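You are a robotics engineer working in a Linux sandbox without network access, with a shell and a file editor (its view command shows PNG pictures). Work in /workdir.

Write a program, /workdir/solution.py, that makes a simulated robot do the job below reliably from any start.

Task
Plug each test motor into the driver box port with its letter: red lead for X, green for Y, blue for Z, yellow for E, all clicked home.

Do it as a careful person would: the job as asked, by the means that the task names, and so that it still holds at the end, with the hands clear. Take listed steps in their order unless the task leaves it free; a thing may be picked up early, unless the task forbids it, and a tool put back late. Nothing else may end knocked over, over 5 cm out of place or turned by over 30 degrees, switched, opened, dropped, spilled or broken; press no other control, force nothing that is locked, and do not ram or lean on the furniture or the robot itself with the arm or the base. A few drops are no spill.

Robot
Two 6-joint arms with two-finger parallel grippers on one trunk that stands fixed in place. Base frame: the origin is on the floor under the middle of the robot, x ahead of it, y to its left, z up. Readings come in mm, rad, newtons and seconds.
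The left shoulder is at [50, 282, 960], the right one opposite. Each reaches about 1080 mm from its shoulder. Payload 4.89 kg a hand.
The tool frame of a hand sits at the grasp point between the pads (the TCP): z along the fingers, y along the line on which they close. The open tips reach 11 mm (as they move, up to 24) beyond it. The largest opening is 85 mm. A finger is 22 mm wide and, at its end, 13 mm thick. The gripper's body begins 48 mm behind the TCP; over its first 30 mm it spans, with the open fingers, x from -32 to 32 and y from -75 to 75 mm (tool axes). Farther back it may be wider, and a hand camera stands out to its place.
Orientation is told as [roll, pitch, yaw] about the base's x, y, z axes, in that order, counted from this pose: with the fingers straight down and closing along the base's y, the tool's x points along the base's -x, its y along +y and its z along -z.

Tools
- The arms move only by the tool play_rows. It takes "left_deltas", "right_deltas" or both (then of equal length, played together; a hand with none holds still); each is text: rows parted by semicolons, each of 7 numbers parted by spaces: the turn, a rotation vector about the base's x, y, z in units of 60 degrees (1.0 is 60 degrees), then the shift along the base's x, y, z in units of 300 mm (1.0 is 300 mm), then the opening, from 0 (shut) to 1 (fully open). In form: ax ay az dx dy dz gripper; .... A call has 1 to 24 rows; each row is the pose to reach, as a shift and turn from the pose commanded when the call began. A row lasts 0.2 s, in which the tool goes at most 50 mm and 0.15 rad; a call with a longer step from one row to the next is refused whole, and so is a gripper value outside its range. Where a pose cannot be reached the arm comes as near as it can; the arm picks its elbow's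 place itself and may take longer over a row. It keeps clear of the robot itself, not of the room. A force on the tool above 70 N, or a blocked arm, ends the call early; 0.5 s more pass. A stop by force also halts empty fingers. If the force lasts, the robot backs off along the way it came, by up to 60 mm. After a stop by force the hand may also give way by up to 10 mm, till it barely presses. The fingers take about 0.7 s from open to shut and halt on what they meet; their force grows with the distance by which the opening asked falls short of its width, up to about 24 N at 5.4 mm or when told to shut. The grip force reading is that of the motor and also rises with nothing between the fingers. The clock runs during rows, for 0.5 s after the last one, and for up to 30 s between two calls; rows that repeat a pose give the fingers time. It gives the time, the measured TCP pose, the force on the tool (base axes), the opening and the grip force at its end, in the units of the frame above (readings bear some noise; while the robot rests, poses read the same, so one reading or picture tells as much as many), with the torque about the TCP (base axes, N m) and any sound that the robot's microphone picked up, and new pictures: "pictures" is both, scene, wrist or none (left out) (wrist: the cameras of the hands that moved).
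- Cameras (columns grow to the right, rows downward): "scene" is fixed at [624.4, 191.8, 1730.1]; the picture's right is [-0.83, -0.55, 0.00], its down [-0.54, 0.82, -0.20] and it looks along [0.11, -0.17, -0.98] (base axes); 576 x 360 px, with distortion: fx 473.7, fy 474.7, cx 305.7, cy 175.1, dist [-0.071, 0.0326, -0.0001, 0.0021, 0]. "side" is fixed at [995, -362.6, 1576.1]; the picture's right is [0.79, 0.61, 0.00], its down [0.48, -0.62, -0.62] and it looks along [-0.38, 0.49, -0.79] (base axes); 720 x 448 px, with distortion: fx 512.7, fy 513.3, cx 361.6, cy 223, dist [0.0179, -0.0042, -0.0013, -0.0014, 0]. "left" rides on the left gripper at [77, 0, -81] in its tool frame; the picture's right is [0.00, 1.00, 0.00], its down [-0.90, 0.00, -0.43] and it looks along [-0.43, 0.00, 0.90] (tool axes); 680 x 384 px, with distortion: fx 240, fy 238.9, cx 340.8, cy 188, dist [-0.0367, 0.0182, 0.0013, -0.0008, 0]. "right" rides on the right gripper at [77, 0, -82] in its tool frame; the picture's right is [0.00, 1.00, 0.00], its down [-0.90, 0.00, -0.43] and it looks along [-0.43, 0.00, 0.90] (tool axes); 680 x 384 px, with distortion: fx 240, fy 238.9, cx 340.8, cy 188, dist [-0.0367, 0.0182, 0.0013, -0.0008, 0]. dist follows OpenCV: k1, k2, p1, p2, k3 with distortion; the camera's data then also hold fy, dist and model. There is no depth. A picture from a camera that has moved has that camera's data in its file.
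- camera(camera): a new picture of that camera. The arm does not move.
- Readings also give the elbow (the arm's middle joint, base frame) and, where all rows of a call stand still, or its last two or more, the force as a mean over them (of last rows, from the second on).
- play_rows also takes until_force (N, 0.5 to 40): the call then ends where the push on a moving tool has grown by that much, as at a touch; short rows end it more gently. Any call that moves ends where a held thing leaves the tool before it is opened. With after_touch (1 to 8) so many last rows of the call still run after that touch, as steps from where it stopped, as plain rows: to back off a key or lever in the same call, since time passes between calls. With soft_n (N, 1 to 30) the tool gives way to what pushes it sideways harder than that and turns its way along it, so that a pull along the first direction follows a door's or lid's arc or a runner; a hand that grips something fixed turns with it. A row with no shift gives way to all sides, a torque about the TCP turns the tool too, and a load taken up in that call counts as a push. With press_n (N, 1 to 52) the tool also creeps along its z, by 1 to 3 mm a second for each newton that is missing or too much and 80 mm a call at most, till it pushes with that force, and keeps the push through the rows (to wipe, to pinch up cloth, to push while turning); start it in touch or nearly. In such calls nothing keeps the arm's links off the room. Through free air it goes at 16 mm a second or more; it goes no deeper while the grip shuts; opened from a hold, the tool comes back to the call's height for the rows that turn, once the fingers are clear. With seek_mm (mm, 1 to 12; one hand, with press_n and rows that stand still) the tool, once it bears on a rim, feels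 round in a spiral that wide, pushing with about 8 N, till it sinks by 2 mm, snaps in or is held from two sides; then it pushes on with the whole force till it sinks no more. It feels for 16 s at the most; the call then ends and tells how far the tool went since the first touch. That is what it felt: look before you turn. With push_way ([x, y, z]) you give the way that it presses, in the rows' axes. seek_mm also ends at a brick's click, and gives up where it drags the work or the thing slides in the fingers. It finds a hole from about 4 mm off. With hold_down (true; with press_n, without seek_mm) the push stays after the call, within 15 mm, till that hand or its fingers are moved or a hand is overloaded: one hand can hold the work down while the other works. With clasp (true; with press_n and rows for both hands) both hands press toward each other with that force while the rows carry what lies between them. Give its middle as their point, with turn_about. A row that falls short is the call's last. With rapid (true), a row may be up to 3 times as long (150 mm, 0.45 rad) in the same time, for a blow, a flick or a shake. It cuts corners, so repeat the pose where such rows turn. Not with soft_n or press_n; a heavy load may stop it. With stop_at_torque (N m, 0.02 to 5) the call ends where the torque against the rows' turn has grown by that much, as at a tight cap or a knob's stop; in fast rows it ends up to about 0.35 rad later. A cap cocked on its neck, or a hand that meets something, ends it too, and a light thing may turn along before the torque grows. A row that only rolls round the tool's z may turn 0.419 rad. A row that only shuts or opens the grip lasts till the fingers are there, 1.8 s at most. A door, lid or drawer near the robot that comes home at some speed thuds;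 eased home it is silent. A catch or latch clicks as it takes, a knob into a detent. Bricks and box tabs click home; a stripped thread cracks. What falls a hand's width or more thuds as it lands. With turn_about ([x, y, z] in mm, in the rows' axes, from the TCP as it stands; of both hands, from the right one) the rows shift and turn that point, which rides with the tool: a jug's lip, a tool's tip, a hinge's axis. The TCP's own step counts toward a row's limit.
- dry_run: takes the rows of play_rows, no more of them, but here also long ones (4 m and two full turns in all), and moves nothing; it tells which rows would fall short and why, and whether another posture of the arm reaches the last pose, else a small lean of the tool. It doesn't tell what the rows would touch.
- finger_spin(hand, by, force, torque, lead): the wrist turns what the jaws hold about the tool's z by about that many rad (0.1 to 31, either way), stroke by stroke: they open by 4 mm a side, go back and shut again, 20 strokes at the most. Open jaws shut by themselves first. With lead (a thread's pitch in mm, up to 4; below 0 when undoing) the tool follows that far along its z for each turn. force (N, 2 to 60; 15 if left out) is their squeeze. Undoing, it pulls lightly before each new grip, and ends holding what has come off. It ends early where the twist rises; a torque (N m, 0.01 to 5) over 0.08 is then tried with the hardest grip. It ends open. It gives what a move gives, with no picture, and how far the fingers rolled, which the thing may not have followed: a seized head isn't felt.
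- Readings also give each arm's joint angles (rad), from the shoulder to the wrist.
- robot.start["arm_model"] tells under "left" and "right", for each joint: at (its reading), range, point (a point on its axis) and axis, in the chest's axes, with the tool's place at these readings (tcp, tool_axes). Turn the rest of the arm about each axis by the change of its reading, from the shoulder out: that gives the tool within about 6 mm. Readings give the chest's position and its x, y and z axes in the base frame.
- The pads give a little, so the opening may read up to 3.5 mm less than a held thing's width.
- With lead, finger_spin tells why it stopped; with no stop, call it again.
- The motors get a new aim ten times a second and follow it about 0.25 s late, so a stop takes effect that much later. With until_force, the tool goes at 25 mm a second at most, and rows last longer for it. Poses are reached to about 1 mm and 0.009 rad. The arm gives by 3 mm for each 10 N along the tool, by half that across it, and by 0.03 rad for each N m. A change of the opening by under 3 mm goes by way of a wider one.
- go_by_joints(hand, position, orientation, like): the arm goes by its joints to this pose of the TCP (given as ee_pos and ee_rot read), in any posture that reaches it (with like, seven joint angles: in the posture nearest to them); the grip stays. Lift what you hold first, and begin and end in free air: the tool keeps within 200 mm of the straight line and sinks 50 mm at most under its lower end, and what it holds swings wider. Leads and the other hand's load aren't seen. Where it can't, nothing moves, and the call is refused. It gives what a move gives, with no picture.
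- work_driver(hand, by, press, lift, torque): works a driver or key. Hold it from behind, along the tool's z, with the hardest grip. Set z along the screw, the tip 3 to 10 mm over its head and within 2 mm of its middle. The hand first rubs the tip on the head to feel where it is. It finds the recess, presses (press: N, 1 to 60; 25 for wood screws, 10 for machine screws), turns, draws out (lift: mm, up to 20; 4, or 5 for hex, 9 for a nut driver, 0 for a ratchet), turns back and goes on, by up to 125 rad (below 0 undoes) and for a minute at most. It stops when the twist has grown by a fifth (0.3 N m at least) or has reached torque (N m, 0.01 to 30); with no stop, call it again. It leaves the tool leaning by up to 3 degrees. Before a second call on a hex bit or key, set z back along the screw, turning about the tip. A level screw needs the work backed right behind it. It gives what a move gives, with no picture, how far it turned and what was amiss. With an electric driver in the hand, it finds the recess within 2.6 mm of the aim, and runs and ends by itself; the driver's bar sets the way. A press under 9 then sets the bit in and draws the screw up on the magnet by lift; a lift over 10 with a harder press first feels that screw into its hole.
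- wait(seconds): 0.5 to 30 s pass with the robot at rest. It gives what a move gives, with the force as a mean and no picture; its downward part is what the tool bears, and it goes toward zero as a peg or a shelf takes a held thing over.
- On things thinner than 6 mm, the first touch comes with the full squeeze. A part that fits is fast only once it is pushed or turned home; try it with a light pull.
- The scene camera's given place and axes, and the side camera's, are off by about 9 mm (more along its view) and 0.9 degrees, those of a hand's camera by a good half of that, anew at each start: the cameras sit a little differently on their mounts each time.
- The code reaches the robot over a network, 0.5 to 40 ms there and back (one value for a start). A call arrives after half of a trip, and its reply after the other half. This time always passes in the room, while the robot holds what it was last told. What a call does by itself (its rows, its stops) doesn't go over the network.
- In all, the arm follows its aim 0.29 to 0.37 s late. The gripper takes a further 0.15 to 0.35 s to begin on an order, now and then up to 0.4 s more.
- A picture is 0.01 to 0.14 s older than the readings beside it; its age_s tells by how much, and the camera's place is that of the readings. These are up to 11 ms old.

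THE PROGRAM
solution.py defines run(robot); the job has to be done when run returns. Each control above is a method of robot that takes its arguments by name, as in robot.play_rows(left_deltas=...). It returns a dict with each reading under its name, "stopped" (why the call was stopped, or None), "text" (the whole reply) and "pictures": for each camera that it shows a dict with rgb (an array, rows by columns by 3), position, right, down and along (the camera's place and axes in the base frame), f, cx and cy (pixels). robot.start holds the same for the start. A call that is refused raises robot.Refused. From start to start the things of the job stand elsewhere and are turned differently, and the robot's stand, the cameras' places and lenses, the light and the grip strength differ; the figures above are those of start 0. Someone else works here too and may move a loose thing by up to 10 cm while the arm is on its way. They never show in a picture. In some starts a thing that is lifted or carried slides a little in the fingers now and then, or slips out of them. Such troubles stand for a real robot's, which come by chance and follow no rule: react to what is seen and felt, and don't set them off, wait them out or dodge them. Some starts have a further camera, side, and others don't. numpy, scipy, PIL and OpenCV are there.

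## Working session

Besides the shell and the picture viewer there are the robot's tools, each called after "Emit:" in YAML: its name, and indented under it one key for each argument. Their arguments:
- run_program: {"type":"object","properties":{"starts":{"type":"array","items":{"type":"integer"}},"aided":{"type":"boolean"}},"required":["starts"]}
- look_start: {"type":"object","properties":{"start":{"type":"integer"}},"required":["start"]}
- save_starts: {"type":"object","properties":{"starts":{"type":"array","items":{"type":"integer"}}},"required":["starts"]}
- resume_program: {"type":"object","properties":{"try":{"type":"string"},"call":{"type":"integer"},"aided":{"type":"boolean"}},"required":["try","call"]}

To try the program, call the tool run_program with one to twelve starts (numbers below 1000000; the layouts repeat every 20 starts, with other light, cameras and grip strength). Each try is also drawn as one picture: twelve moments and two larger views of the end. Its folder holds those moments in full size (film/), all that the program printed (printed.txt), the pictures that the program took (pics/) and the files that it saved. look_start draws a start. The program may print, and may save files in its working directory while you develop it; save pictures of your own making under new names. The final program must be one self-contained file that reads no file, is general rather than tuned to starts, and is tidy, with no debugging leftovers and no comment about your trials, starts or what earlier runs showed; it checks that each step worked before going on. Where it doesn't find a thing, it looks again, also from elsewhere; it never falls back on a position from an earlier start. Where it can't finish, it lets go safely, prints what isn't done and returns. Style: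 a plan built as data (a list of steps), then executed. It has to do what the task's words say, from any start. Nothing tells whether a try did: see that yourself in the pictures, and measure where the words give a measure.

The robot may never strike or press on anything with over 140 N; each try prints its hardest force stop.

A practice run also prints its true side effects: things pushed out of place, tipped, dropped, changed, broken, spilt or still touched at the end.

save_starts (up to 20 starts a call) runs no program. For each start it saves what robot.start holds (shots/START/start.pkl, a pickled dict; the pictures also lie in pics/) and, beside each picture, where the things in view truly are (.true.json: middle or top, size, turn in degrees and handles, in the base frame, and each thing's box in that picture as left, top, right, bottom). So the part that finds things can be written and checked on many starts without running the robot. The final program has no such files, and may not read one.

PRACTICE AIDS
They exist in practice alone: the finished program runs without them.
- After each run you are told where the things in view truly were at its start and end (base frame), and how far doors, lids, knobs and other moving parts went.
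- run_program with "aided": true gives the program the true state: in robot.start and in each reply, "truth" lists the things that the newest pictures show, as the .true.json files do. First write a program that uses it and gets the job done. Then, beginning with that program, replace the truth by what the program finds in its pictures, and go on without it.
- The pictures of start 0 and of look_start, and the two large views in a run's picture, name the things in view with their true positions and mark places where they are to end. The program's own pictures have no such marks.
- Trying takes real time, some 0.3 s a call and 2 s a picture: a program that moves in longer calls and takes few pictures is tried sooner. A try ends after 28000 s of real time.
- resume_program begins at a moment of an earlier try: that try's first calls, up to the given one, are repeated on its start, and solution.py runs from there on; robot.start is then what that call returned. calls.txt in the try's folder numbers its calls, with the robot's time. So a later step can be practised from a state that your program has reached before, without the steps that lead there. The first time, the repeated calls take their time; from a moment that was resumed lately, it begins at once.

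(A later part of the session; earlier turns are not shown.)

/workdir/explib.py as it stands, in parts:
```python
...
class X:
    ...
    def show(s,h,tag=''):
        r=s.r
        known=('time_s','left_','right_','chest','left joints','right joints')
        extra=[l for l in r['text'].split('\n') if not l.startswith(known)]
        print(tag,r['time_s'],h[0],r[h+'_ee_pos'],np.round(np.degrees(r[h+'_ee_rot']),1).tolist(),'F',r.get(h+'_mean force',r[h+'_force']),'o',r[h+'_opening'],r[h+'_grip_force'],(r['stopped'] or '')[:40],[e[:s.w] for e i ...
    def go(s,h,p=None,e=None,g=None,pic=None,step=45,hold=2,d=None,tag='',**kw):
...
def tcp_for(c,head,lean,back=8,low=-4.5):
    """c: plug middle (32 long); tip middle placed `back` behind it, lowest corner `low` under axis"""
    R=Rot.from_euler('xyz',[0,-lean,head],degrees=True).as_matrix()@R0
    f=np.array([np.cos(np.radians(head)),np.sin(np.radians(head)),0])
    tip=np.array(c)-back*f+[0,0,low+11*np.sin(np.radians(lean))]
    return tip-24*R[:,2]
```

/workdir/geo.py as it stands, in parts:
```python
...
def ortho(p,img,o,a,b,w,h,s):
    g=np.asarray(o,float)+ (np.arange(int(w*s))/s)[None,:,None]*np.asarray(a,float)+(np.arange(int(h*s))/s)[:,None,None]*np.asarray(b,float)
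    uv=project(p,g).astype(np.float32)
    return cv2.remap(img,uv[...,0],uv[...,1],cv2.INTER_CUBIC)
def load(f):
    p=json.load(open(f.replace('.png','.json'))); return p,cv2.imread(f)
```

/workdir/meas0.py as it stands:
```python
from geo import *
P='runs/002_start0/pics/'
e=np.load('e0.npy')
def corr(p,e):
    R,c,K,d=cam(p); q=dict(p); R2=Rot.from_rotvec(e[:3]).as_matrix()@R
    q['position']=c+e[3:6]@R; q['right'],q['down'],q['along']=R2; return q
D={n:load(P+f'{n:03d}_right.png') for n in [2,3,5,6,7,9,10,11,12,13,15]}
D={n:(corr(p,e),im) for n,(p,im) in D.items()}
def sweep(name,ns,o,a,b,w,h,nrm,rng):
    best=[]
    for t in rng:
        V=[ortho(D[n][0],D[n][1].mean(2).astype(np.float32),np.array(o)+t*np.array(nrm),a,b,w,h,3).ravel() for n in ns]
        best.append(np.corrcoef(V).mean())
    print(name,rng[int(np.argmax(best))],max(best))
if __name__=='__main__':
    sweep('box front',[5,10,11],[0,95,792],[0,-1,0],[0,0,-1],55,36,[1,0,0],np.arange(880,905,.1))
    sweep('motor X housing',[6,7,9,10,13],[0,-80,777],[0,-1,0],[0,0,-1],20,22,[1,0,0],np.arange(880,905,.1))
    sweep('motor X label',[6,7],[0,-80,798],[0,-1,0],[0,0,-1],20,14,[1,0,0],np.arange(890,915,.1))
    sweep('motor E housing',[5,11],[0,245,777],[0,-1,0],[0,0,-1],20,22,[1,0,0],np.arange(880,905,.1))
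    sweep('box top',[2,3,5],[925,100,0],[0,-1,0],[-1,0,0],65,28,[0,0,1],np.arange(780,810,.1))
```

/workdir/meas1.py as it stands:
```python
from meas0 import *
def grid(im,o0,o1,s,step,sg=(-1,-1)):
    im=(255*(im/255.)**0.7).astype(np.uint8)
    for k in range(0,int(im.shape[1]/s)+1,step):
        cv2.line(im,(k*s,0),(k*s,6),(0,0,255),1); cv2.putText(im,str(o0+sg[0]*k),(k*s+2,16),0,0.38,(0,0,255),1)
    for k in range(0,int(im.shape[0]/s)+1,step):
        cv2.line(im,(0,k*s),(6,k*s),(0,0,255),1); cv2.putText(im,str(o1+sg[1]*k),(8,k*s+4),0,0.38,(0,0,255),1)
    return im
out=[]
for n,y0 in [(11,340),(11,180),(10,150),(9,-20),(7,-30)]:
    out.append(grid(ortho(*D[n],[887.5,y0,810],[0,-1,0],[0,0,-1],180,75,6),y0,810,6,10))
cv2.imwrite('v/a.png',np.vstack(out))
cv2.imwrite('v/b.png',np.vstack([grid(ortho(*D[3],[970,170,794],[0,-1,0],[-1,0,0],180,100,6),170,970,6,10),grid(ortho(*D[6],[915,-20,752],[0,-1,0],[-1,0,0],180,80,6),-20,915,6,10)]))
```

```bash
cd /workdir; d=$(ls -d runs/* | tail -1); ls $d/pics | grep png | tr '\n' ' '; cat $d/log.txt | sed 's/ b\[.*//; s/\.0\b//g' | cut -c1-200
```

```text
000_left.png 000_right.png 000_scene.png 000_side.png 002_left.png 005_left.png 006_right.png 008_left.png 009_left.png 013_left.png 014_left.png 016_left.png 017_left.png 018_right.png 022_right.png 023_right.png 025_right.png 026_right.png 027_right.png 030_right.png 031_right.png 032_right.png 034_right.png 035_right.png 037_right.png  1.9 r [639.5, -58.7, 998.8] [0, 0.1, -0.1] F [0.8, 0.48, -0.13] o 23.9 0.1  []
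 5.5 l [640, 131.5, 999.8] [-0.4, -55.1, -89.6] F [-0.03, -0.12, -0.03] o 85.5 0.1  []
      r[832, 312, 746]-1,90 r[823, -68, 746]179,90 g[663, 291, 746]-5,90 g[633, -88, 746]175,90
 9 r [640.1, -59.2, 999.9] [0.1, 0, 89.9] F [-0.22, 0.08, 0.21] o 23.9 0  []
 10.2 l [640, 131.3, 999.8] [-0.4, -55.1, -89.6] F [0.26, 0.21, -0.13] o 85.5 0  []
      r[832, 312, 746]-1,90 r[823, -68, 746]179,90 g[663, 291, 746]-5,90 g[633, -88, 746]175,90
 13.6 r [700.6, -119.3, 959.7] [0, 0, 0.1] F [0.15, -0.17, -0.27] o 85.1 0  []
      r[832, 312, 746]-1,90 r[823, -68, 746]179,90 g[663, 291, 746]-5,90 g[633, -88, 746]175,90
 17.3 l [700.5, 280.8, 961.4] [0, 0.1, 0.1] F [-0.04, 0.28, 0.01] o 85.5 0  []
      r[832, 312, 746]-1,90 r[823, -68, 746]179,90 g[663, 291, 746]-5,90 g[633, -88, 746]175,90
 19.3 l [823.6, 313.2, 830.2] [0, 0, 0.1] F [1, 0.2, -0.12] o 0.1 20.2  []
      r[832, 312, 746]-1,90 r[823, -68, 746]179,90 g[663, 291, 746]-5,90 g[633, -88, 746]175,90
 21 l [823.5, 310.9, 782.9] [0, 0, 0.1] F [0.17, 0, -0.31] o 0.1 20  []
touch 22.7 l [823.6, 311.8, 775.9] [0, 0, 0.1] F [-1, -1, 1] o 0.1 19.6 stopped in row 6 (left hand): the force  []
press 23.9 l [823.6, 311.8, 775.9] [0, -0.1, 0.1] F [-1.49, 0.09, 4.08] o 0.1 17.6  []
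      r[832, 312, 746]-1,90 r[823, -68, 746]179,90 g[663, 291, 746]-5,90 g[633, -88, 746]175,90
slide 26.2 l [797.8, 312.5, 773.9] [0, 0, 0.1] F [-0.83, -0.24, 1.09] o 0.1 19.3  []
      r[819, 312, 749]1,90 r[823, -68, 746]179,90 g[663, 291, 746]-5,90 g[633, -88, 746]175,90
slide 28.2 l [777.5, 312.3, 773.4] [0.1, 0, 24.9] F [-0.07, 0.23, -0.11] o 0.1 20.2  []
      r[821, 312, 746]3,90 r[823, -68, 746]179,90 g[663, 291, 746]-5,90 g[633, -88, 746]175,90
 29.9 l [778.5, 312.4, 875.8] [0.1, -0.1, 24.9] F [-0.56, 0.03, 0.47] o 0.1 19.9  []
      r[821, 312, 746]3,90 r[823, -68, 746]179,90 g[663, 291, 746]-5,90 g[633, -88, 746]175,90
 31.9 r [823, -66, 830.8] [-0.2, -0.1, 0.1] F [0.66, 0.45, 0.03] o 0 20.3  []
      r[821, 312, 746]3,90 r[823, -68, 746]179,90 g[663, 291, 746]-5,90 g[633, -88, 746]175,90
 33.6 r [824.1, -66.7, 783.4] [-0.2, -0.2, 0.1] F [0.25, 0.02, -0.23] o 0 20  []
touch 35.3 r [823.1, -66.9, 775.9] [-0.2, -0.1, 0.1] F [-0.1, 0.5, 0.7] o 0 19.2 stopped in row 6 (right hand): the force []
press 36.5 r [823.1, -66.9, 775.9] [-0.2, -0.1, 0.1] F [-0.84, -0.47, 3.35] o 0 17.7  []
      r[821, 312, 746]3,90 r[823, -68, 746]179,90 g[663, 291, 746]-5,90 g[633, -88, 746]175,90
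slide 38.8 r [798.4, -67.5, 775.8] [-0.1, -0.2, 0.1] F [2.21, -0.44, 4.26] o 0 17  []
      r[821, 312, 746]3,90 r[810, -67, 746]175,90 g[663, 291, 746]-5,90 g[633, -88, 746]175,90
slide 40.8 r [777.6, -67.3, 775.3] [-0.1, 0.1, 25.1] F [-1.53, -1.58, 4.53] o 0 20.1  []
      r[821, 312, 746]3,90 r[800, -66, 748]174,90 g[663, 291, 746]-5,90 g[633, -88, 746]175,90
 42.5 r [775.8, -65.8, 874.8] [0.1, 0.2, 25.1] F [-0.63, 0.19, 0.32] o 0 20  []
      r[821, 312, 746]3,90 r[802, -66, 746]172,90 g[663, 291, 746]-5,90 g[633, -88, 746]175,90
 46.5 r [646.4, -30.2, 799] [0.2, 0, -95] F [-0.02, -0.08, 0.3] o 20.3 0  []
      r[821, 312, 746]3,90 r[802, -66, 746]172,90 g[663, 291, 746]-5,90 g[633, -88, 746]175,90
 48 r [640.5, -30.2, 768.6] [0.2, 0, -94.9] F [0.13, 0.06, -0.15] o 20.3 0.1  []
touch 49.6 r [640.5, -30.2, 764] [0.2, 0, -94.9] F [0.8, -0.4, 0.3] o 20.3 0.1 stopped in row 6 (right hand): the force []
      r[821, 312, 746]3,90 r[802, -66, 746]172,90 g[663, 291, 746]-5,90 g[633, -88, 746]175,90
grip 51.5 r [640.4, -30.2, 765.2] [0.2, 0, -94.9] F [-0.05, -0.24, -0.07] o 3.2 27.2  []
      r[821, 312, 746]3,90 r[802, -66, 746]172,90 g[663, 292, 746]-5,90 g[633, -88, 746]171,90
lift 52.7 r [640.4, -29.9, 795.7] [0.2, 0, -94.9] F [-0.22, 0.01, 0.02] o 3.2 26.4  []
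      r[821, 312, 746]3,90 r[802, -66, 746]172,90 g[663, 289, 746]-5,90 g[633, -87, 763]169,71
move 54 r [679.7, -9.7, 796.3] [0.2, 0, -94.9] F [0.6, 0.65, -0.14] o 3.2 27.1  []
      r[821, 312, 746]3,90 r[802, -66, 746]172,90 g[660, 307, 746]8,90 g[672, -66, 764]169,71
down 55.6 r [679.3, -10, 768.1] [0.2, 0, -94.9] F [0.34, 0.45, -0.14] o 3.2 26.7  []
      r[821, 312, 746]3,90 r[802, -66, 746]172,90 g[659, 310, 746]8,90 g[672, -68, 746]171,87
 57.6 r [679.3, -10, 768.1] [0.2, 0, -94.9] F [0.16, 0.22, -0.09] o 20.3 0.1  []
 59.3 r [679.7, -10, 866.9] [0.2, 0, -94.9] F [-0.76, -0.28, -0.01] o 20.3 0.1  []
      r[821, 312, 746]3,90 r[802, -66, 746]172,90 g[659, 310, 746]8,90 g[672, -68, 746]171,90
```

```bash
cd /workdir; cat > meas2.py <<'EOF'
from geo import *
from meas1 import grid
P='runs/005_start6/pics/'
a=grid(ortho(*load(P+'002_left.png'),[760,-59,1180],[-1,0,0],[0,0,-1],260,220,3),120,204,3,20)
b=grid(ortho(*load(P+'005_left.png'),[760,-59,1180],[-1,0,0],[0,0,-1],260,220,3),120,204,3,20)
c=np.hstack([cv2.imread(P+'006_right.png'),cv2.imread(P+'008_left.png'),np.zeros((384,200,3),np.uint8)])
cv2.imwrite('v/a.png',np.vstack([np.hstack([a,b]),c]))
EOF
python3 meas2.py
```

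```text
(no output)
```

View /workdir/v/a.png

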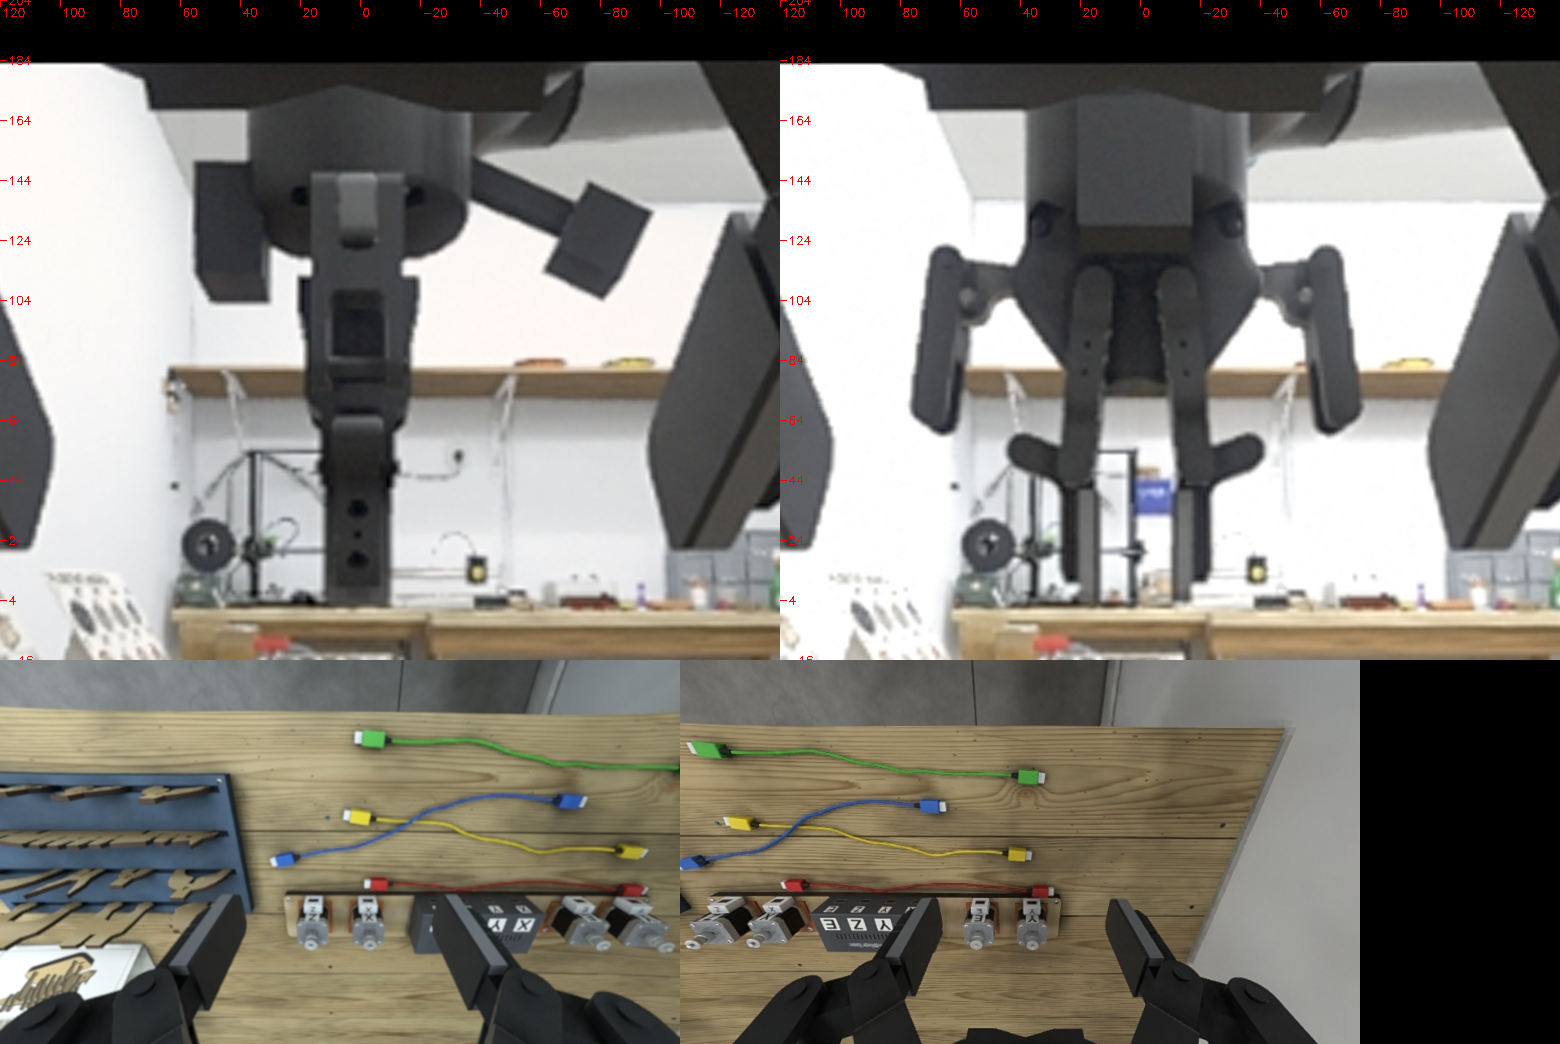

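```bash
cd /workdir; cat explib.py > solution.py; cat >> solution.py <<'EOF'
def both(x,poses,g=85,pic='wrist'):
    rows={};mv={}
    for h,(p,e) in poses.items():
        p0,r0=x.cmd[h]; r1=Rot.from_euler('xyz',e,degrees=True); mv[h]=(np.array(p)-p0,(r1*r0.inv()).as_rotvec()); x.cmd[h]=(np.array(p,float),r1); x.g[h]=g/85
    n=int(max(max(np.linalg.norm(d)/45,np.linalg.norm(w)/0.14) for d,w in mv.values()))+1
    for h,(d,w) in mv.items():
        rows[h+'_deltas']=';'.join(' '.join('%.5f'%v for v in np.r_[w*k/n/np.radians(60),d*k/n/300,g/85]) for k in list(range(1,n+1))+[n,n])
    x.r=x.robot.play_rows(**rows,pictures=pic)
    for h in poses: x.show(h)
def things(r):
    t=r['truth']; return t['things'] if isinstance(t,dict) else t
def run(robot):
    x=X(robot); rec=[]
    rib=[t for t in things(robot.start) if t['name']=='flank rib'][0]['centre']
    o=np.array([rib[0]+151,rib[1]+373,740.])
    def keep(tag):
        r=dict(x.r); r['tag']=tag; r['rig']=o; rec.append(r)
    for u,v,z,lean,yaw in [(105,120,220,0,0),(45,130,70,25,0),(40,140,110,10,-50),(50,160,110,10,40)]:
        both(x,{h:(o+[-u,s*v,z],[0,-lean,s*yaw]) for h,s in(('left',1),('right',-1))}); keep('cal')
    both(x,{h:(o+[-200,s*300,250],[0,0,0]) for h,s in(('left',1),('right',-1))},pic='none')
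    P=[t for t in things(rec[0]) if 'plug' in t['name'] and t['centre'][0]<o[0]-55]
    rng=np.random.default_rng(int(robot.start['left_ee_pos'][0]*10))
    for h,s in (('left',1),('right',-1)):
        P=[t for t in things(x.r if 'truth' in x.r and h=='right' else rec[0]) if 'plug' in t['name'] and t['centre'][0]<o[0]-55 and s*np.sin(np.radians(t['yaw']+90))>0.7]
        Y=[t for t in P if t['name'][0]=='y']
        t=Y[0] if Y and h=='left' else P[rng.integers(len(P))]
        head=(t['yaw']+90+180)%360-180; L=20
        p=tcp_for(t['centre'],head,L,back=6)
        x.go(h,p+[0,0,150],[0,-L,head],g=28)
        x.go(h,p+[0,0,55],pic='wrist'); keep('hover')
        x.go(h,p+[0,0,18],pic='wrist'); keep('hover2')
        x.go(h,p,step=8)
        x.go(h,g=0,hold=0,pic='wrist'); keep('grip')
        x.go(h,d=[0,0,50])
        v=rng.choice([57,19,150] if s>0 else [-57,-150,-225])
        q=tcp_for(o+[-16,v,25],0,L,back=6)
        x.go(h,q+[-100,0,30],[0,-L,0])
        x.go(h,q+[-14,0,8],pic='wrist'); keep('near')
        x.go(h,q+[-4,0,0],pic='wrist',step=5); keep('near2')
        x.go(h,d=[20,0,0],step=2,hold=0,until_force=15,pic='wrist'); keep('seated')
        x.go(h,d=[0,0,0],tag='rest')
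        F=x.r[h+'_mean force'][0]
        x.go(h,d=[F/2.7-1,0,0],tag='pull')
        x.go(h,g=24,hold=3)
        x.go(h,d=[-20,0,60])
        x.go(h,o+[-105,s*300,220],[0,0,0],g=85,pic='wrist'); keep('after')
    both(x,{h:(o+[-105,s*120,220],[0,0,0]) for h,s in(('left',1),('right',-1))}); keep('survey')
    pickle.dump(rec,open('rec.pkl','wb'))
EOF
```

```text
(no output)
```

Emit:
run_program:
  starts: [21,22,24,27]
  aided: true

```text
start 21: the program ran to its end; ended at 74 s after 36 calls; force stops 0; side effects: none; picture: runs/006_start21/film.png
truly, at the start (base frame, mm): red motor lead middle [800.0, 98.0, 742.0]; red plug middle [812.0, 288.0, 746.0], turned -3.0 degrees; red plug middle [789.0, -91.0, 746.0], turned 177.0 degrees; green motor lead middle [761.0, 160.0, 743.0]; green plug middle [732.0, 341.0, 746.0], turned 21.0 degrees; green plug middle [715.0, -20.0, 746.0], turned 151.0 degrees; blue motor lead middle [720.0, 70.0, 742.0]; blue plug middle [694.0, 258.0, 746.0], turned 5.0 degrees; blue plug middle [730.0, -117.0, 746.0], turned 174.0 degrees; yellow motor lead middle [874.0, 73.0, 742.0]; yellow plug middle [866.0, 263.0, 746.0], turned 2.0 degrees; yellow plug middle [881.0, -117.0, 746.0], turned -178.0 degrees; flank rib middle [737.0, -303.0, 778.0], turned -90.0 degrees; chest rib middle [849.0, -303.0, 781.0], turned -90.0 degrees; loin rib middle [737.0, -395.0, 773.0], turned -90.0 degrees; neck frill middle [905.0, -307.0, 780.0], turned -90.0 degrees
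truly, at the end (base frame, mm): red motor lead middle [783.0, -26.0, 747.0]; red plug middle [790.0, 155.0, 746.0], turned -16.0 degrees; red plug middle [880.0, -156.0, 766.0], turned -90.0 degrees; green motor lead middle [761.0, 160.0, 743.0]; green plug middle [732.0, 341.0, 746.0], turned 21.0 degrees; green plug middle [713.0, -19.0, 746.0], turned 151.0 degrees; blue motor lead middle [766.0, 98.0, 748.0]; blue plug middle [880.0, 220.0, 766.0], turned -90.0 degrees; blue plug middle [727.0, -84.0, 746.0], turned -178.0 degrees; yellow motor lead middle [874.0, 73.0, 742.0]; yellow plug middle [866.0, 263.0, 746.0], turned 2.0 degrees; yellow plug middle [881.0, -117.0, 746.0], turned -178.0 degrees; flank rib middle [737.0, -303.0, 778.0], turned -90.0 degrees; chest rib middle [849.0, -303.0, 781.0], turned -90.0 degrees; neck frill middle [905.0, -307.0, 780.0], turned -90.0 degrees; loin rib middle [737.0, -395.0, 773.0], turned -90.0 degrees

start 22: the program ran to its end; ended at 74 s after 36 calls; force stops 0; side effects: none; picture: runs/006_start22/film.png
truly, at the start (base frame, mm): red motor lead middle [816.0, 168.0, 742.0]; red plug middle [799.0, 357.0, 746.0], turned 6.0 degrees; red plug middle [822.0, -21.0, 746.0], turned -179.0 degrees; green motor lead middle [650.0, 141.0, 742.0]; green plug middle [642.0, 331.0, 746.0], turned 3.0 degrees; green plug middle [659.0, -49.0, 746.0], turned -177.0 degrees; blue motor lead middle [696.0, 73.0, 742.0]; blue plug middle [701.0, 263.0, 746.0], turned -1.0 degrees; blue plug middle [691.0, -117.0, 746.0], turned 179.0 degrees; yellow motor lead middle [790.0, 101.0, 742.0]; yellow plug middle [768.0, 289.0, 746.0], turned 8.0 degrees; yellow plug middle [806.0, -89.0, 746.0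], turned -177.0 degrees; flank rib middle [687.0, -253.0, 778.0], turned -90.0 degrees; loin rib middle [687.0, -345.0, 773.0], turned -90.0 degrees; chest rib middle [799.0, -253.0, 781.0], turned -90.0 degrees; dinosaur spine middle [743.0, -375.0, 772.0], turned -90.0 degrees
truly, at the end (base frame, mm): red motor lead middle [816.0, 168.0, 742.0]; red plug middle [799.0, 357.0, 746.0], turned 6.0 degrees; red plug middle [822.0, -21.0, 746.0], turned -179.0 degrees; green motor lead middle [700.0, 75.0, 749.0]; green plug middle [636.0, 250.0, 746.0], turned 10.0 degrees; green plug middle [830.0, -30.0, 766.0], turned -90.0 degrees; blue motor lead middle [696.0, 73.0, 742.0]; blue plug middle [701.0, 263.0, 746.0], turned -1.0 degrees; blue plug middle [691.0, -117.0, 746.0], turned 179.0 degrees; yellow motor lead middle [740.0, 28.0, 749.0]; yellow plug middle [830.0, 139.0, 766.0], turned -90.0 degrees; yellow plug middle [815.0, -112.0, 746.0], turned -127.0 degrees; flank rib middle [687.0, -253.0, 778.0], turned -90.0 degrees; chest rib middle [799.0, -253.0, 781.0], turned -90.0 degrees; neck frill middle [855.0, -257.0, 780.0], turned -90.0 degrees; loin rib middle [687.0, -345.0, 773.0], turned -90.0 degrees

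start 24: the program ran to its end; ended at 68 s after 36 calls; force stops 0; side effects: none; picture: runs/006_start24/film.png
truly, at the start (base frame, mm): red motor lead middle [791.0, 61.0, 742.0]; red plug middle [799.0, 250.0, 746.0], turned -2.0 degrees; red plug middle [783.0, -129.0, 746.0], turned 178.0 degrees; green motor lead middle [726.0, 178.0, 742.0]; green plug middle [750.0, 366.0, 746.0], turned -7.0 degrees; green plug middle [703.0, -11.0, 746.0], turned 173.0 degrees; blue motor lead middle [787.0, 239.0, 742.0]; blue plug middle [827.0, 424.0, 746.0], turned -12.0 degrees; blue plug middle [747.0, 53.0, 746.0], turned 168.0 degrees; yellow motor lead middle [817.0, 136.0, 742.0]; yellow plug middle [819.0, 326.0, 746.0], turned -4.0 degrees; yellow plug middle [821.0, -54.0, 746.0], turned -179.0 degrees; flank rib middle [737.0, -253.0, 778.0], turned -90.0 degrees; loin rib middle [737.0, -345.0, 773.0], turned -90.0 degrees; small tail bone middle [737.0, -417.0, 767.0], turned -90.0 degrees; chest rib middle [849.0, -253.0, 781.0], turned -90.0 degrees
truly, at the end (base frame, mm): red motor lead middle [791.0, 61.0, 742.0]; red plug middle [799.0, 250.0, 746.0], turned -2.0 degrees; red plug middle [783.0, -129.0, 746.0], turned 178.0 degrees; green motor lead middle [749.0, 75.0, 745.0]; green plug middle [722.0, 255.0, 746.0], turned -5.0 degrees; green plug middle [868.0, -48.0, 747.0], turned -111.0 degrees; blue motor lead middle [788.0, 237.0, 742.0]; blue plug middle [826.0, 424.0, 746.0], turned -10.0 degrees; blue plug middle [749.0, 51.0, 746.0], turned 172.0 degrees; yellow motor lead middle [795.0, 37.0, 744.0]; yellow plug middle [872.0, 142.0, 746.0], turned -96.0 degrees; yellow plug middle [855.0, -128.0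, 746.0], turned -152.0 degrees; flank rib middle [737.0, -253.0, 778.0], turned -90.0 degrees; chest rib middle [849.0, -253.0, 781.0], turned -90.0 degrees; neck frill middle [905.0, -257.0, 780.0], turned -90.0 degrees; loin rib middle [737.0, -345.0, 773.0], turned -90.0 degrees

start 27: the program ran to its end; ended at 72 s after 36 calls; force stops 0; side effects: none; picture: runs/006_start27/film.png
truly, at the start (base frame, mm): red motor lead middle [788.0, 253.0, 742.0]; red plug middle [823.0, 440.0, 746.0], turned -11.0 degrees; red plug middle [768.0, 64.0, 746.0], turned 179.0 degrees; green motor lead middle [747.0, 16.0, 742.0]; green plug middle [719.0, 204.0, 746.0], turned 6.0 degrees; green plug middle [777.0, -172.0, 746.0], turned -171.0 degrees; blue motor lead middle [705.0, 194.0, 742.0]; blue plug middle [681.0, 382.0, 746.0], turned 7.0 degrees; blue plug middle [729.0, 5.0, 746.0], turned -173.0 degrees; yellow motor lead middle [797.0, 1.0, 744.0]; yellow plug middle [764.0, 186.0, 746.0], turned 10.0 degrees; yellow plug middle [853.0, -174.0, 749.0], turned -169.0 degrees; flank rib middle [687.0, -253.0, 778.0], turned -90.0 degrees; loin rib middle [687.0, -345.0, 773.0], turned -90.0 degrees; chest rib middle [799.0, -253.0, 781.0], turned -90.0 degrees; dinosaur spine middle [743.0, -375.0, 772.0], turned -90.0 degrees
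truly, at the end (base frame, mm): red motor lead middle [787.0, 252.0, 742.0]; red plug middle [822.0, 439.0, 746.0], turned -11.0 degrees; red plug middle [768.0, 63.0, 746.0], turned -179.0 degrees; green motor lead middle [750.0, 28.0, 746.0]; green plug middle [724.0, 213.0, 746.0], turned 12.0 degrees; green plug middle [830.0, -105.0, 766.0], turned -90.0 degrees; blue motor lead middle [705.0, 194.0, 742.0]; blue plug middle [681.0, 382.0, 746.0], turned 7.0 degrees; blue plug middle [729.0, 6.0, 746.0], turned -171.0 degrees; yellow motor lead middle [810.0, 5.0, 743.0]; yellow plug middle [806.0, 190.0, 746.0], turned -22.0 degrees; yellow plug middle [851.0, -174.0, 750.0], turned -173.0 degrees; flank rib middle [687.0, -253.0, 778.0], turned -90.0 degrees; chest rib middle [799.0, -253.0, 781.0], turned -90.0 degrees; neck frill middle [855.0, -257.0, 780.0], turned -90.0 degrees; loin rib middle [687.0, -345.0, 773.0], turned -90.0 degrees
```

```bash
cd /workdir; ls runs; for d in $(ls -d runs/* | tail -4); do ls -la --time-style=full-iso $d/rec.pkl; grep -E "heard|rest|pull|stopped" $d/log.txt | cut -c1-200; done
```

```text
002_start0
003_start0
004_start0
005_start6
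006_start21
006_start22
006_start24
006_start27
-rw-r--r-- 1 agent agent 18899739 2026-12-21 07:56:17.260871382 +0000 runs/006_start21/rec.pkl
 33.9 l [867.1, 219.9, 787.0] [-0.1, -19.8, -0.3] F [-1.4, -2.0, -0.1] o 15.9 25.6 stopped in row 11 (left hand): the force ['heard: snap']
rest 35.2 l [867.1, 220.0, 786.9] [-0.1, -19.8, -0.3] F [-1.0, -2.42, 0.13] o 15.9 26.0  []
pull 36.5 l [867.0, 220.0, 786.9] [-0.2, -19.9, -0.3] F [2.35, -3.27, -0.51] o 15.9 25.7  []
 63.3 r [867.1, -155.6, 787.6] [0.0, -19.9, 0.2] F [-1.0, 1.7, 1.6] o 16.0 25.5 stopped in row 11 (right hand): the forc ['heard: snap']
rest 64.7 r [867.1, -155.7, 787.6] [0.1, -19.9, 0.2] F [-0.54, 2.5, 1.71] o 16.0 25.6  []
pull 66.0 r [867.0, -155.7, 787.5] [0.1, -20.0, 0.2] F [-0.19, 2.49, 1.96] o 16.0 25.4  []
-rw-r--r-- 1 agent agent 18899704 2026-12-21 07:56:10.580871382 +0000 runs/006_start22/rec.pkl
 34.3 l [816.6, 138.8, 787.4] [0.2, -20.0, 0.0] F [-0.7, -0.1, 0.7] o 16.1 41.2 stopped in row 11 (left hand): the force ['heard: snap']
rest 35.6 l [816.7, 138.8, 787.5] [0.2, -19.9, 0.0] F [-0.35, 0.25, 2.43] o 16.1 40.4  []
pull 37.0 l [816.7, 138.8, 787.5] [0.2, -19.9, 0.0] F [0.27, 0.14, 2.67] o 16.1 40.8  []
 63.1 r [817.2, -30.0, 787.3] [-0.3, -19.9, -0.1] F [-1.6, -1.6, 2.2] o 16.3 41.0 stopped in row 11 (right hand): the forc ['heard: snap']
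rest 64.4 r [817.2, -30.1, 787.3] [-0.3, -19.9, -0.1] F [-2.54, 0.09, 2.02] o 16.3 40.6  []
pull 65.7 r [817.0, -30.2, 787.0] [-0.1, -20.4, -0.1] F [5.41, 3.12, 2.36] o 16.3 40.6  []
-rw-r--r-- 1 agent agent 18899683 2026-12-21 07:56:14.000871382 +0000 runs/006_start24/rec.pkl
 31.1 l [858.2, 138.8, 786.1] [-0.3, -19.5, 0.1] F [-2.5, -0.3, 0.1] o 16.0 23.8 stopped in row 7 (left hand): the force  []
rest 32.3 l [858.1, 139.1, 785.9] [0.1, -19.9, -0.2] F [-3.77, -0.73, -0.13] o 16.0 23.8  []
pull 33.5 l [856.0, 138.7, 786.1] [0.2, -20.1, -0.1] F [-0.15, 0.14, 0.03] o 16.0 24.0  []
 58.2 r [858.2, -30.1, 787.9] [-0.5, -19.7, 0.0] F [-1.6, -0.3, -0.7] o 16.2 24.1 stopped in row 5 (right hand): the force []
rest 59.4 r [858.1, -30.2, 787.8] [0.0, -20.0, -0.1] F [-3.34, -0.22, 0.02] o 16.2 23.7  []
pull 60.6 r [856.2, -30.8, 788.2] [0.0, -20.3, -0.1] F [-0.24, -0.27, -0.02] o 16.2 24.0  []
-rw-r--r-- 1 agent agent 18899663 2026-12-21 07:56:08.692871382 +0000 runs/006_start27/rec.pkl
 27.1 l [714.0, 177.4, 817.7] [0.0, -20.3, 10.4] F [-0.5, 0.1, 0.3] o 0.0 22.0 stopped in row 14 (left hand): the held  []
 33.3 l [818.7, 176.6, 787.1] [0.2, -19.8, 10.4] F [-1.5, 1.5, -0.7] o 0.0 21.9 stopped in row 11 (left hand): the force []
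rest 34.5 l [818.6, 176.5, 786.9] [-0.1, -20.2, 10.6] F [-2.89, 0.87, 1.2] o 0.0 21.9  []
pull 35.8 l [817.5, 176.2, 786.6] [-0.2, -20.2, 10.6] F [0.18, -0.03, 0.26] o 0.0 22.4  []
 61.9 r [816.6, -105.3, 788.9] [0.2, -19.8, 0.0] F [-1.2, -1.0, 0.6] o 16.0 26.2 stopped in row 11 (right hand): the forc ['heard: snap']
rest 63.2 r [816.6, -105.3, 788.8] [0.2, -19.9, -0.1] F [-1.16, -0.53, 1.56] o 16.0 26.7  []
pull 64.4 r [816.5, -105.3, 788.8] [0.2, -20.0, -0.1] F [2.56, -0.98, 0.4] o 16.0 26.5  []
```

```bash
mkdir -p /workdir/src; cd /workdir; cat > src/a_head.py <<'EOF'
"""Plug four test motors into their driver box ports with the leads of their colours.

The rig is found in the pictures, its letters are read, and both hand cameras are calibrated on it. The job is then a
list of steps, one for each socket. Lengths are in mm. The rig's frame has its origin on the table under the middle of
the box's front, x into the sockets, y to the left and z up. A plug's frame has its origin in the middle of its
coloured body, x toward its nose and z through a broad side.
"""
import itertools
from dataclasses import dataclass, field

import cv2
import numpy as np
from scipy import ndimage, optimize
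from scipy.spatial.transform import Rotation

LEAD_OF = {"X": "red", "Y": "green", "Z": "blue", "E": "yellow"}
HANDS = ("left", "right")
SIDE = {"left": 1, "right": -1}

# The rig.
PORT_Y = (57.0, 19.0, -19.0, -57.0)
MOTOR_Y = (225.0, 150.0, -150.0, -225.0)
SOCKET_Z = 25.3
BOX_TOP = 54.0

# A lead.
BODY = np.array([12.0, 8.0, 6.0])  # half sizes
NOSE_TIP = 20.0
BOOT_END = -20.0
CABLE_LENGTH = 330.0

EX, EY, EZ = np.eye(3)


# ---------------------------------------------------------------- geometry

def turn(yaw=0.0, pitch=0.0, roll=0.0):
    """The rotation by these angles (degrees) about z, then the new y, then the new x."""
    return Rotation.from_euler("xyz", [roll, pitch, yaw], degrees=True).as_matrix()


def wrap(degrees):
    return (degrees + 180.0) % 360.0 - 180.0


@dataclass
class Pose:
    p: np.ndarray
    R: np.ndarray

    def __matmul__(self, other):
        return Pose(self.p + self.R @ other.p, self.R @ other.R)

    def __call__(self, points):
        return np.asarray(points, float) @ self.R.T + self.p

    def inv(self):
        return Pose(-self.R.T @ self.p, self.R.T)

    def shifted(self, by):
        return Pose(self.p + by, self.R)

    def nudged(self, step):
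        """This pose after a small shift (step[:3]) and turn (step[3:], rad) in its own axes."""
        return self @ Pose(np.asarray(step[:3], float), cv2.Rodrigues(np.asarray(step[3:], float))[0])

    def step_to(self, other):
        """The step for which nudged gives the other pose."""
        return np.r_[self.R.T @ (other.p - self.p), cv2.Rodrigues(self.R.T @ other.R)[0].ravel()]

    @property
    def heading(self):
        return np.degrees(np.arctan2(self.R[1, 0], self.R[0, 0]))


def place(x, y, z, yaw=0.0, pitch=0.0, roll=0.0):
    return Pose(np.array([x, y, z], float), turn(yaw, pitch, roll))


def corners(low, high):
    return np.array(list(itertools.product(*zip(low, high))), float)


def sample(image, uv, outside=0.0):
    """The image's values at these pixel places, interpolated."""
    flat = np.ascontiguousarray(uv, np.float32).reshape(-1, 2)
    pad = -len(flat) % 1024
    grid = np.vstack([flat, np.zeros((pad, 2), np.float32)]).reshape(-1, 1024, 2)
    values = cv2.remap(image, grid, None, cv2.INTER_LINEAR, borderValue=(outside,) * 4)
    return values.reshape(-1, *image.shape[2:])[:len(flat)].reshape(uv.shape[:-1] + image.shape[2:])


def plane_grid(middle, right, down, width, height, scale):
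    """Points of a rectangle in space, laid out as a picture with `scale` pixels a mm."""
    across = (np.arange(round(width * scale)) - (round(width * scale) - 1) / 2) / scale
    along = (np.arange(round(height * scale)) - (round(height * scale) - 1) / 2) / scale
    return np.asarray(middle, float) + across[None, :, None] * right + along[:, None, None] * down


# ---------------------------------------------------------------- the hand's shape and reach

TOOL_DOWN = Pose(np.zeros(3), np.diag([-1.0, 1.0, -1.0]))
FINGER_HALF_WIDTH = 11.0


def tip_reach(opening):
    """How far the fingertips reach beyond the TCP."""
    return 24.0 - 13.0 * (max(opening - 12.0, 0.0) / 73.0) ** 2


def hand_boxes(opening):
    """Boxes (low corner, high corner; tool frame) that hold the gripper; the fingers' come first."""
    gap, tip = opening / 2, tip_reach(opening)
    one_side = [((-11, gap, tip - 8), (11, gap + 8, tip)),
                ((-11, gap, tip - 41), (11, gap + 13, tip - 8)),
                ((-13, gap, tip - 62), (13, gap + 31, tip - 41)),
                ((-19, min(gap, 10), -95), (19, gap + 16, tip - 46)),
                ((-13, 20, -100), (13, max(76, gap + 45), tip - 59))]
    boxes = []
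    for low, high in one_side:
        boxes += [(low, high), ((low[0], -high[1], low[2]), (high[0], -low[1], high[2]))]
    return boxes + [((-32, -45, -90), (32, 45, -48)), ((-57, -40, -150), (40, 40, -78)), ((58, -20, -122), (99, 20, -76))]


# ---------------------------------------------------------------- pictures

class View:
    """One picture with its camera. A hand's picture also knows the tool's pose and the opening."""

    def __init__(self, picture, hand=None, tool=None, opening=None):
        self.rgb = np.asarray(picture["rgb"], np.float32)
        self.grey = self.rgb.mean(axis=2)
        u, _, vt = np.linalg.svd(np.array([picture["right"], picture["down"], picture["along"]], float).T)
        self.told = self.camera = Pose(np.array(picture["position"], float), u @ vt)
        self.focus = np.array([picture["f"], picture.get("fy", picture["f"])], float)
        self.centre = np.array([picture["cx"], picture["cy"]], float)
        self.dist = np.array(picture.get("dist", np.zeros(5)), float)
        self.hand, self.tool, self.opening = hand, tool, opening
        self.cache = {}
        self.correct(np.zeros(6))

    def correct(self, mount_error):
        """Apply the error of the camera's mount, and mark the pixels that the hand doesn't hide."""
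        self.camera = self.told.nudged(mount_error)
        self.open = np.ones(self.grey.shape, np.float32)
        if self.hand:
            for low, high in hand_boxes(self.opening)[:8]:
                outline = cv2.convexHull(self.project(self.tool(corners(low, high)), far=True).astype(np.int32))
                cv2.fillConvexPoly(self.open, outline, 0.0)
        return self

    def project(self, points, camera=None, far=False):
        """Pixel places of points in the base frame; what is far out of view lands outside the picture."""
        camera = camera or self.camera
        local = (points - camera.p) @ camera.R
        depth = np.maximum(local[..., 2], 1.0)
        x, y = local[..., 0] / depth, local[..., 1] / depth
        k1, k2, p1, p2, k3 = self.dist
        r2 = np.minimum(x * x + y * y, 3.0)
        radial = 1 + r2 * (k1 + r2 * (k2 + r2 * k3))
        bent = np.stack([x * radial + 2 * p1 * x * y + p2 * (r2 + 2 * x * x),
                         y * radial + 2 * p2 * x * y + p1 * (r2 + 2 * y * y)], axis=-1)
        return np.clip(bent * self.focus + self.centre, -3000, 3000)
EOF
sed -i 's/, far=True//; s/, far=False//' src/a_head.py
cat > src/b_rig.py <<'EOF'


# ---------------------------------------------------------------- the rig in pictures

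STROKES = {"X": [(-1, -1, 1, 1), (1, -1, -1, 1)],
           "Y": [(-1, -1, 0, 0.1), (1, -1, 0, 0.1), (0, 0.1, 0, 1)],
           "Z": [(-0.9, -1, 0.9, -1), (0.9, -1, -0.9, 1), (-0.9, 1, 0.9, 1)],
           "E": [(-0.85, -1, -0.85, 1), (-0.85, -1, 0.95, -1), (-0.85, 0, 0.8, 0), (-0.85, 1, 0.95, 1)]}


def pattern(size, scale, ground, patches, letter=None, letter_height=0.0):
    """A grey drawing: rectangles (x, y, width, height, shade) and a letter on a ground, counted from its middle."""
    fine = 8
    shape = np.round(np.array(size) * scale).astype(int)
    image = np.full((shape[1] * fine, shape[0] * fine), ground, np.float32)

    def pixel(x, y):
        return tuple(int(round(v)) for v in (np.array([x, y]) * scale + shape / 2) * fine - 0.5)

    for x, y, width, height, shade in patches:
        cv2.rectangle(image, pixel(x - width / 2, y - height / 2), pixel(x + width / 2, y + height / 2), shade, -1)
    for x0, y0, x1, y1 in STROKES.get(letter, []):
        w, h = 0.36 * letter_height, 0.44 * letter_height
        cv2.line(image, pixel(x0 * w, y0 * h), pixel(x1 * w, y1 * h), 0.1, round(0.14 * letter_height * scale * fine))
    return cv2.resize(image, tuple(shape), interpolation=cv2.INTER_AREA)


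@dataclass
class Mark:
    """A flat patch of the rig with a known look."""
    kind: str
    middle: np.ndarray
    down: np.ndarray
    size: tuple
    ground: float
    patches: list
    letter_height: float = 0.0
    letter: str = None


def rig_marks():
    marks = []
    for y in PORT_Y:
        marks += [Mark("box top", np.array([17.8, y, BOX_TOP]), -EX, (30, 30), 0.35, [(0, 0, 23, 23, 1.0)], 17.0),
                  Mark("box front", np.array([-0.4, y, 43.5]), -EZ, (21, 18), 0.3, [(0, 0, 14.5, 13.5, 1.0)], 10.5),
                  Mark("port", np.array([-0.4, y, SOCKET_Z]), -EZ, (21, 14), 0.35,
                       [(0, 0, 15, 8.8, 0.7), (0, 0, 13, 6.8, 0.25)])]
    for y in MOTOR_Y:
        marks += [Mark("motor", np.array([11.4, y, 49.0]), -EZ, (17, 16), 0.8, [], 13.5),
                  Mark("housing", np.array([-0.1, y, SOCKET_Z]), -EZ, (21, 17), 1.0, [(0, 0, 14, 7.8, 0.25)])]
    return marks


def peak(scores):
    """The highest score and its place (column, row) from the middle, to a fraction of a pixel."""
    row, column = np.unravel_index(np.argmax(scores), scores.shape)
    at = np.array([column, row], float)
    if not (0 < row < scores.shape[0] - 1 and 0 < column < scores.shape[1] - 1):
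        return -1.0, at
    for axis, (a, b, c) in enumerate((scores[row, column - 1:column + 2], scores[row - 1:row + 2, column])):
        at[axis] += 0.5 * (a - c) / min(a - 2 * b + c, -1e-9)
    return float(scores[row, column]), at - (np.array(scores.shape[::-1]) - 1) / 2


def match_mark(view, rig, mark, reach, letter=None):
    """Score and pixel place of a mark within `reach` of where it is expected; None where it can't be seen well."""
    right, down, middle = rig.R @ -EY, rig.R @ mark.down, rig(mark.middle)
    pixels = view.project(plane_grid(middle, right, down, *mark.size, 0.5))
    step = np.array([pixels[0, 1] - pixels[0, 0], pixels[1, 0] - pixels[0, 0]]) / 2
    coarsest = np.linalg.svd(step, compute_uv=False)[1]
    facing = np.cross(down, right) @ (view.camera.p - middle) > 0
    if not facing or coarsest < 0.3 or sample(view.open, pixels).min() < 0.5:
        return None
    scale = 3.0
    grid = plane_grid(middle, right, down, mark.size[0] + 2 * reach, mark.size[1] + 2 * reach, scale)
    drawn = pattern(mark.size, scale, mark.ground, mark.patches, letter or mark.letter, mark.letter_height)
    blur = np.minimum(0.7 * scale / np.linalg.norm(step, axis=1), 6)
    drawn = cv2.GaussianBlur(drawn, (0, 0), sigmaX=blur[0], sigmaY=blur[1], borderType=cv2.BORDER_REPLICATE)
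    score, at = peak(cv2.matchTemplate(sample(view.grey, view.project(grid)), drawn, cv2.TM_CCOEFF_NORMED))
    return score, view.project(middle + (at[0] * right + at[1] * down) / scale)


def find_rig(views, near=None):
    """The rig's rough pose, from the row of labels on the box, and a score up to 1."""
    scale = 0.5
    drawn = pattern((176, 176), scale, 0.55, [(0, 0, 162, 71, 0.3)] + [(-y, 17.7, 23, 23, 0.85) for y in PORT_Y]
                    + [(-y, 17.7, 9, 14, 0.45) for y in PORT_Y])
    part = pattern((176, 176), scale, 0.0, [(0, 0, 162, 71, 1.0)])
    if near is None:
        middle, size, heights, yaws = [820, 0], 1100, np.arange(620, 960, 20), np.arange(-40, 41, 8)
    else:
        middle, size = near([35.5, 0, 0])[:2], 280
        heights, yaws = near.p[2] + BOX_TOP + np.arange(-36, 37, 4), near.heading + np.arange(-8, 9, 2)
    best = (-1.0, None)
    for z in heights:
        grid = plane_grid([*middle, z], -EY, -EX, size, size, scale)
        flats = [sample(view.grey, view.project(grid)) for view in views]
        for yaw in yaws:
            spin = cv2.getRotationMatrix2D((43.5, 43.5), float(yaw), 1.0)
            turned, mask = (cv2.warpAffine(image, spin, drawn.shape) for image in (drawn, part))
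            turned = (turned - (turned * mask).sum() / mask.sum()) * mask
            maps = []
            for flat in flats:
                mean, square = (cv2.matchTemplate(image, mask / mask.sum(), cv2.TM_CCORR) for image in (flat, flat ** 2))
                spread = np.sqrt((np.maximum(square - mean ** 2, 0) + 25) * mask.sum() * (turned ** 2).sum())
                scores = np.maximum(cv2.matchTemplate(flat, turned, cv2.TM_CCORR) / spread, 0)
                maps.append((scores + cv2.dilate(scores, np.ones((7, 7))) * 3) / 4)
            score, at = peak(np.sort(maps, axis=0)[-3:].mean(axis=0))
            if score > best[0]:
                top = place(middle[0] - at[1] / scale, middle[1] - at[0] / scale, z, yaw)
                best = (score, top @ place(-35.5, 0, -BOX_TOP))
    return best


def read_letters(views, rig, marks):
    """Give each label its letter; each letter is there once on the box and once on a motor. Tells the least margin."""
    margin = 1.0
    for kinds, places in ((("box top", "box front"), PORT_Y), (("motor",), MOTOR_Y)):
        votes = np.zeros((4, 4))
        for k, y in enumerate(places):
            rows = []
            for mark, view in itertools.product([m for m in marks if m.kind in kinds and m.middle[1] == y], views):
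                found = [match_mark(view, rig, mark, 2.0, letter) for letter in LEAD_OF]
                if found[0] and max(score for score, _ in found) > 0.6:
                    rows.append([max(score, 0.0) for score, _ in found])
            if rows:
                votes[k] = np.mean(rows, axis=0)
        ranked = sorted(itertools.permutations(range(4)), key=lambda order: -votes[range(4), order].sum())
        margin = min(margin, votes[range(4), ranked[0]].sum() - votes[range(4), ranked[1]].sum())
        for mark in marks:
            if mark.kind in kinds:
                mark.letter = list(LEAD_OF)[ranked[0][places.index(mark.middle[1])]]
    return margin


def adjust(sightings, rig, mounts):
    """The rig's pose and the mount errors that best explain the sightings (view, mark, pixel), and the misfit left."""
    groups = [(view, np.array([m.middle for v, m, _ in sightings if v is view]),
               np.array([uv for v, _, uv in sightings if v is view])) for view in {s[0] for s in sightings}]
    spread = np.r_[[50, 50, 50, 0.002, 0.002, 0.2], [4, 4, 4, 0.007, 0.007, 0.007] * 2]

    def misfit(x):
        errors = {"left": x[6:12], "right": x[12:]}
        moved = rig.nudged(x[:6])
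        return np.concatenate([(view.project(moved(points), view.told.nudged(errors[view.hand])) - seen).ravel() / 0.3
                               for view, points, seen in groups] + [x / spread])

    first = optimize.least_squares(misfit, np.r_[np.zeros(6), mounts["left"], mounts["right"]], x_scale=spread,
                                   loss="soft_l1")
    fit = optimize.least_squares(misfit, first.x, x_scale=spread, loss="cauchy", f_scale=1.5)
    return rig.nudged(fit.x[:6]), {"left": fit.x[6:12], "right": fit.x[12:]}, 0.3 * np.median(abs(fit.fun[:-18]))


def calibrate(views, rig, marks):
    """The rig's pose and the hand cameras' mount errors from close pictures of it; None if they don't fit."""
    mounts = {hand: np.zeros(6) for hand in HANDS}
    for kinds, reach in ((("box top",), 16.0), (("box top", "box front", "housing"), 6.0), (None, 3.0), (None, 2.0)):
        if reach == 3.0 and read_letters(views, rig, marks) < 0.1:
            return None
        sightings = []
        for view, mark in itertools.product(views, marks):
            found = match_mark(view, rig, mark, reach) if kinds is None or mark.kind in kinds else None
            if found and found[0] > (0.45 if kinds else 0.7):
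                sightings.append((view, mark, found[1]))
        if len(sightings) < 8:
            return None
        rig, mounts, misfit = adjust(sightings, rig, mounts)
        rig = place(*rig.p, rig.heading)
        for view in views:
            view.correct(mounts[view.hand])
    calibrate.sightings = sightings
    calibrate.misfit = misfit
    enough = all(sum(view.hand == hand for view, _, _ in sightings) >= 15 for hand in HANDS)
    return (rig, mounts) if enough and misfit < 0.5 else None
EOF
cat > dev.py <<'EOF'
import glob,pickle,time,sys,json,os
src=''.join(open(f).read() for f in sorted(glob.glob('/workdir/src/[a-y]_*.py')))
open('/workdir/built.py','w').write(src)
from built import *
np.set_printoptions(precision=2,suppress=True,linewidth=200)
def tool_of(r,h): return Pose(np.array(r[h+'_ee_pos'],float),Rotation.from_euler('xyz',r[h+'_ee_rot']).as_matrix())@TOOL_DOWN
def views_of(r,mounts=None):
    out=[]
    for c,p in r['pictures'].items():
        v=View(p,c,tool_of(r,c),r[c+'_opening']) if c in HANDS else View(p)
        if mounts and c in HANDS: v.correct(mounts[c])
        out.append(v)
    return out
def things(r):
    t=r['truth']; return t['things'] if isinstance(t,dict) else t
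def save(name,im): cv2.imwrite('/workdir/v/'+name+'.png',np.clip(im,0,255).astype(np.uint8)[...,::-1] if im.ndim==3 else np.clip(im,0,255).astype(np.uint8))
EOF
cat > t1.py <<'EOF'
from dev import *
for i in range(20):
    s=pickle.load(open(f'shots/{i}/start.pkl','rb')); t=time.time()
    V=views_of(s); sc,rig=find_rig(V); t=time.time()-t
    V=[v for v in V if v.hand or v.grey.shape[0]==360]; sc2,rig2=find_rig(V)
    print(i,round(sc,2),rig.p,round(rig.heading),round(t,1),'| no side',round(sc2,2),rig2.p,round(rig2.heading))
EOF
python3 t1.py
```

```text
Still running in the background as job /tmp/bash_jobs.1000/87050551d8c4 (pid 1509).
```

```bash
cat /tmp/bash_jobs.1000/87050551d8c4/stdout /tmp/bash_jobs.1000/87050551d8c4/stderr; kill -- -$(cat /tmp/bash_jobs.1000/87050551d8c4/pid)
```

```text
(no output)
```

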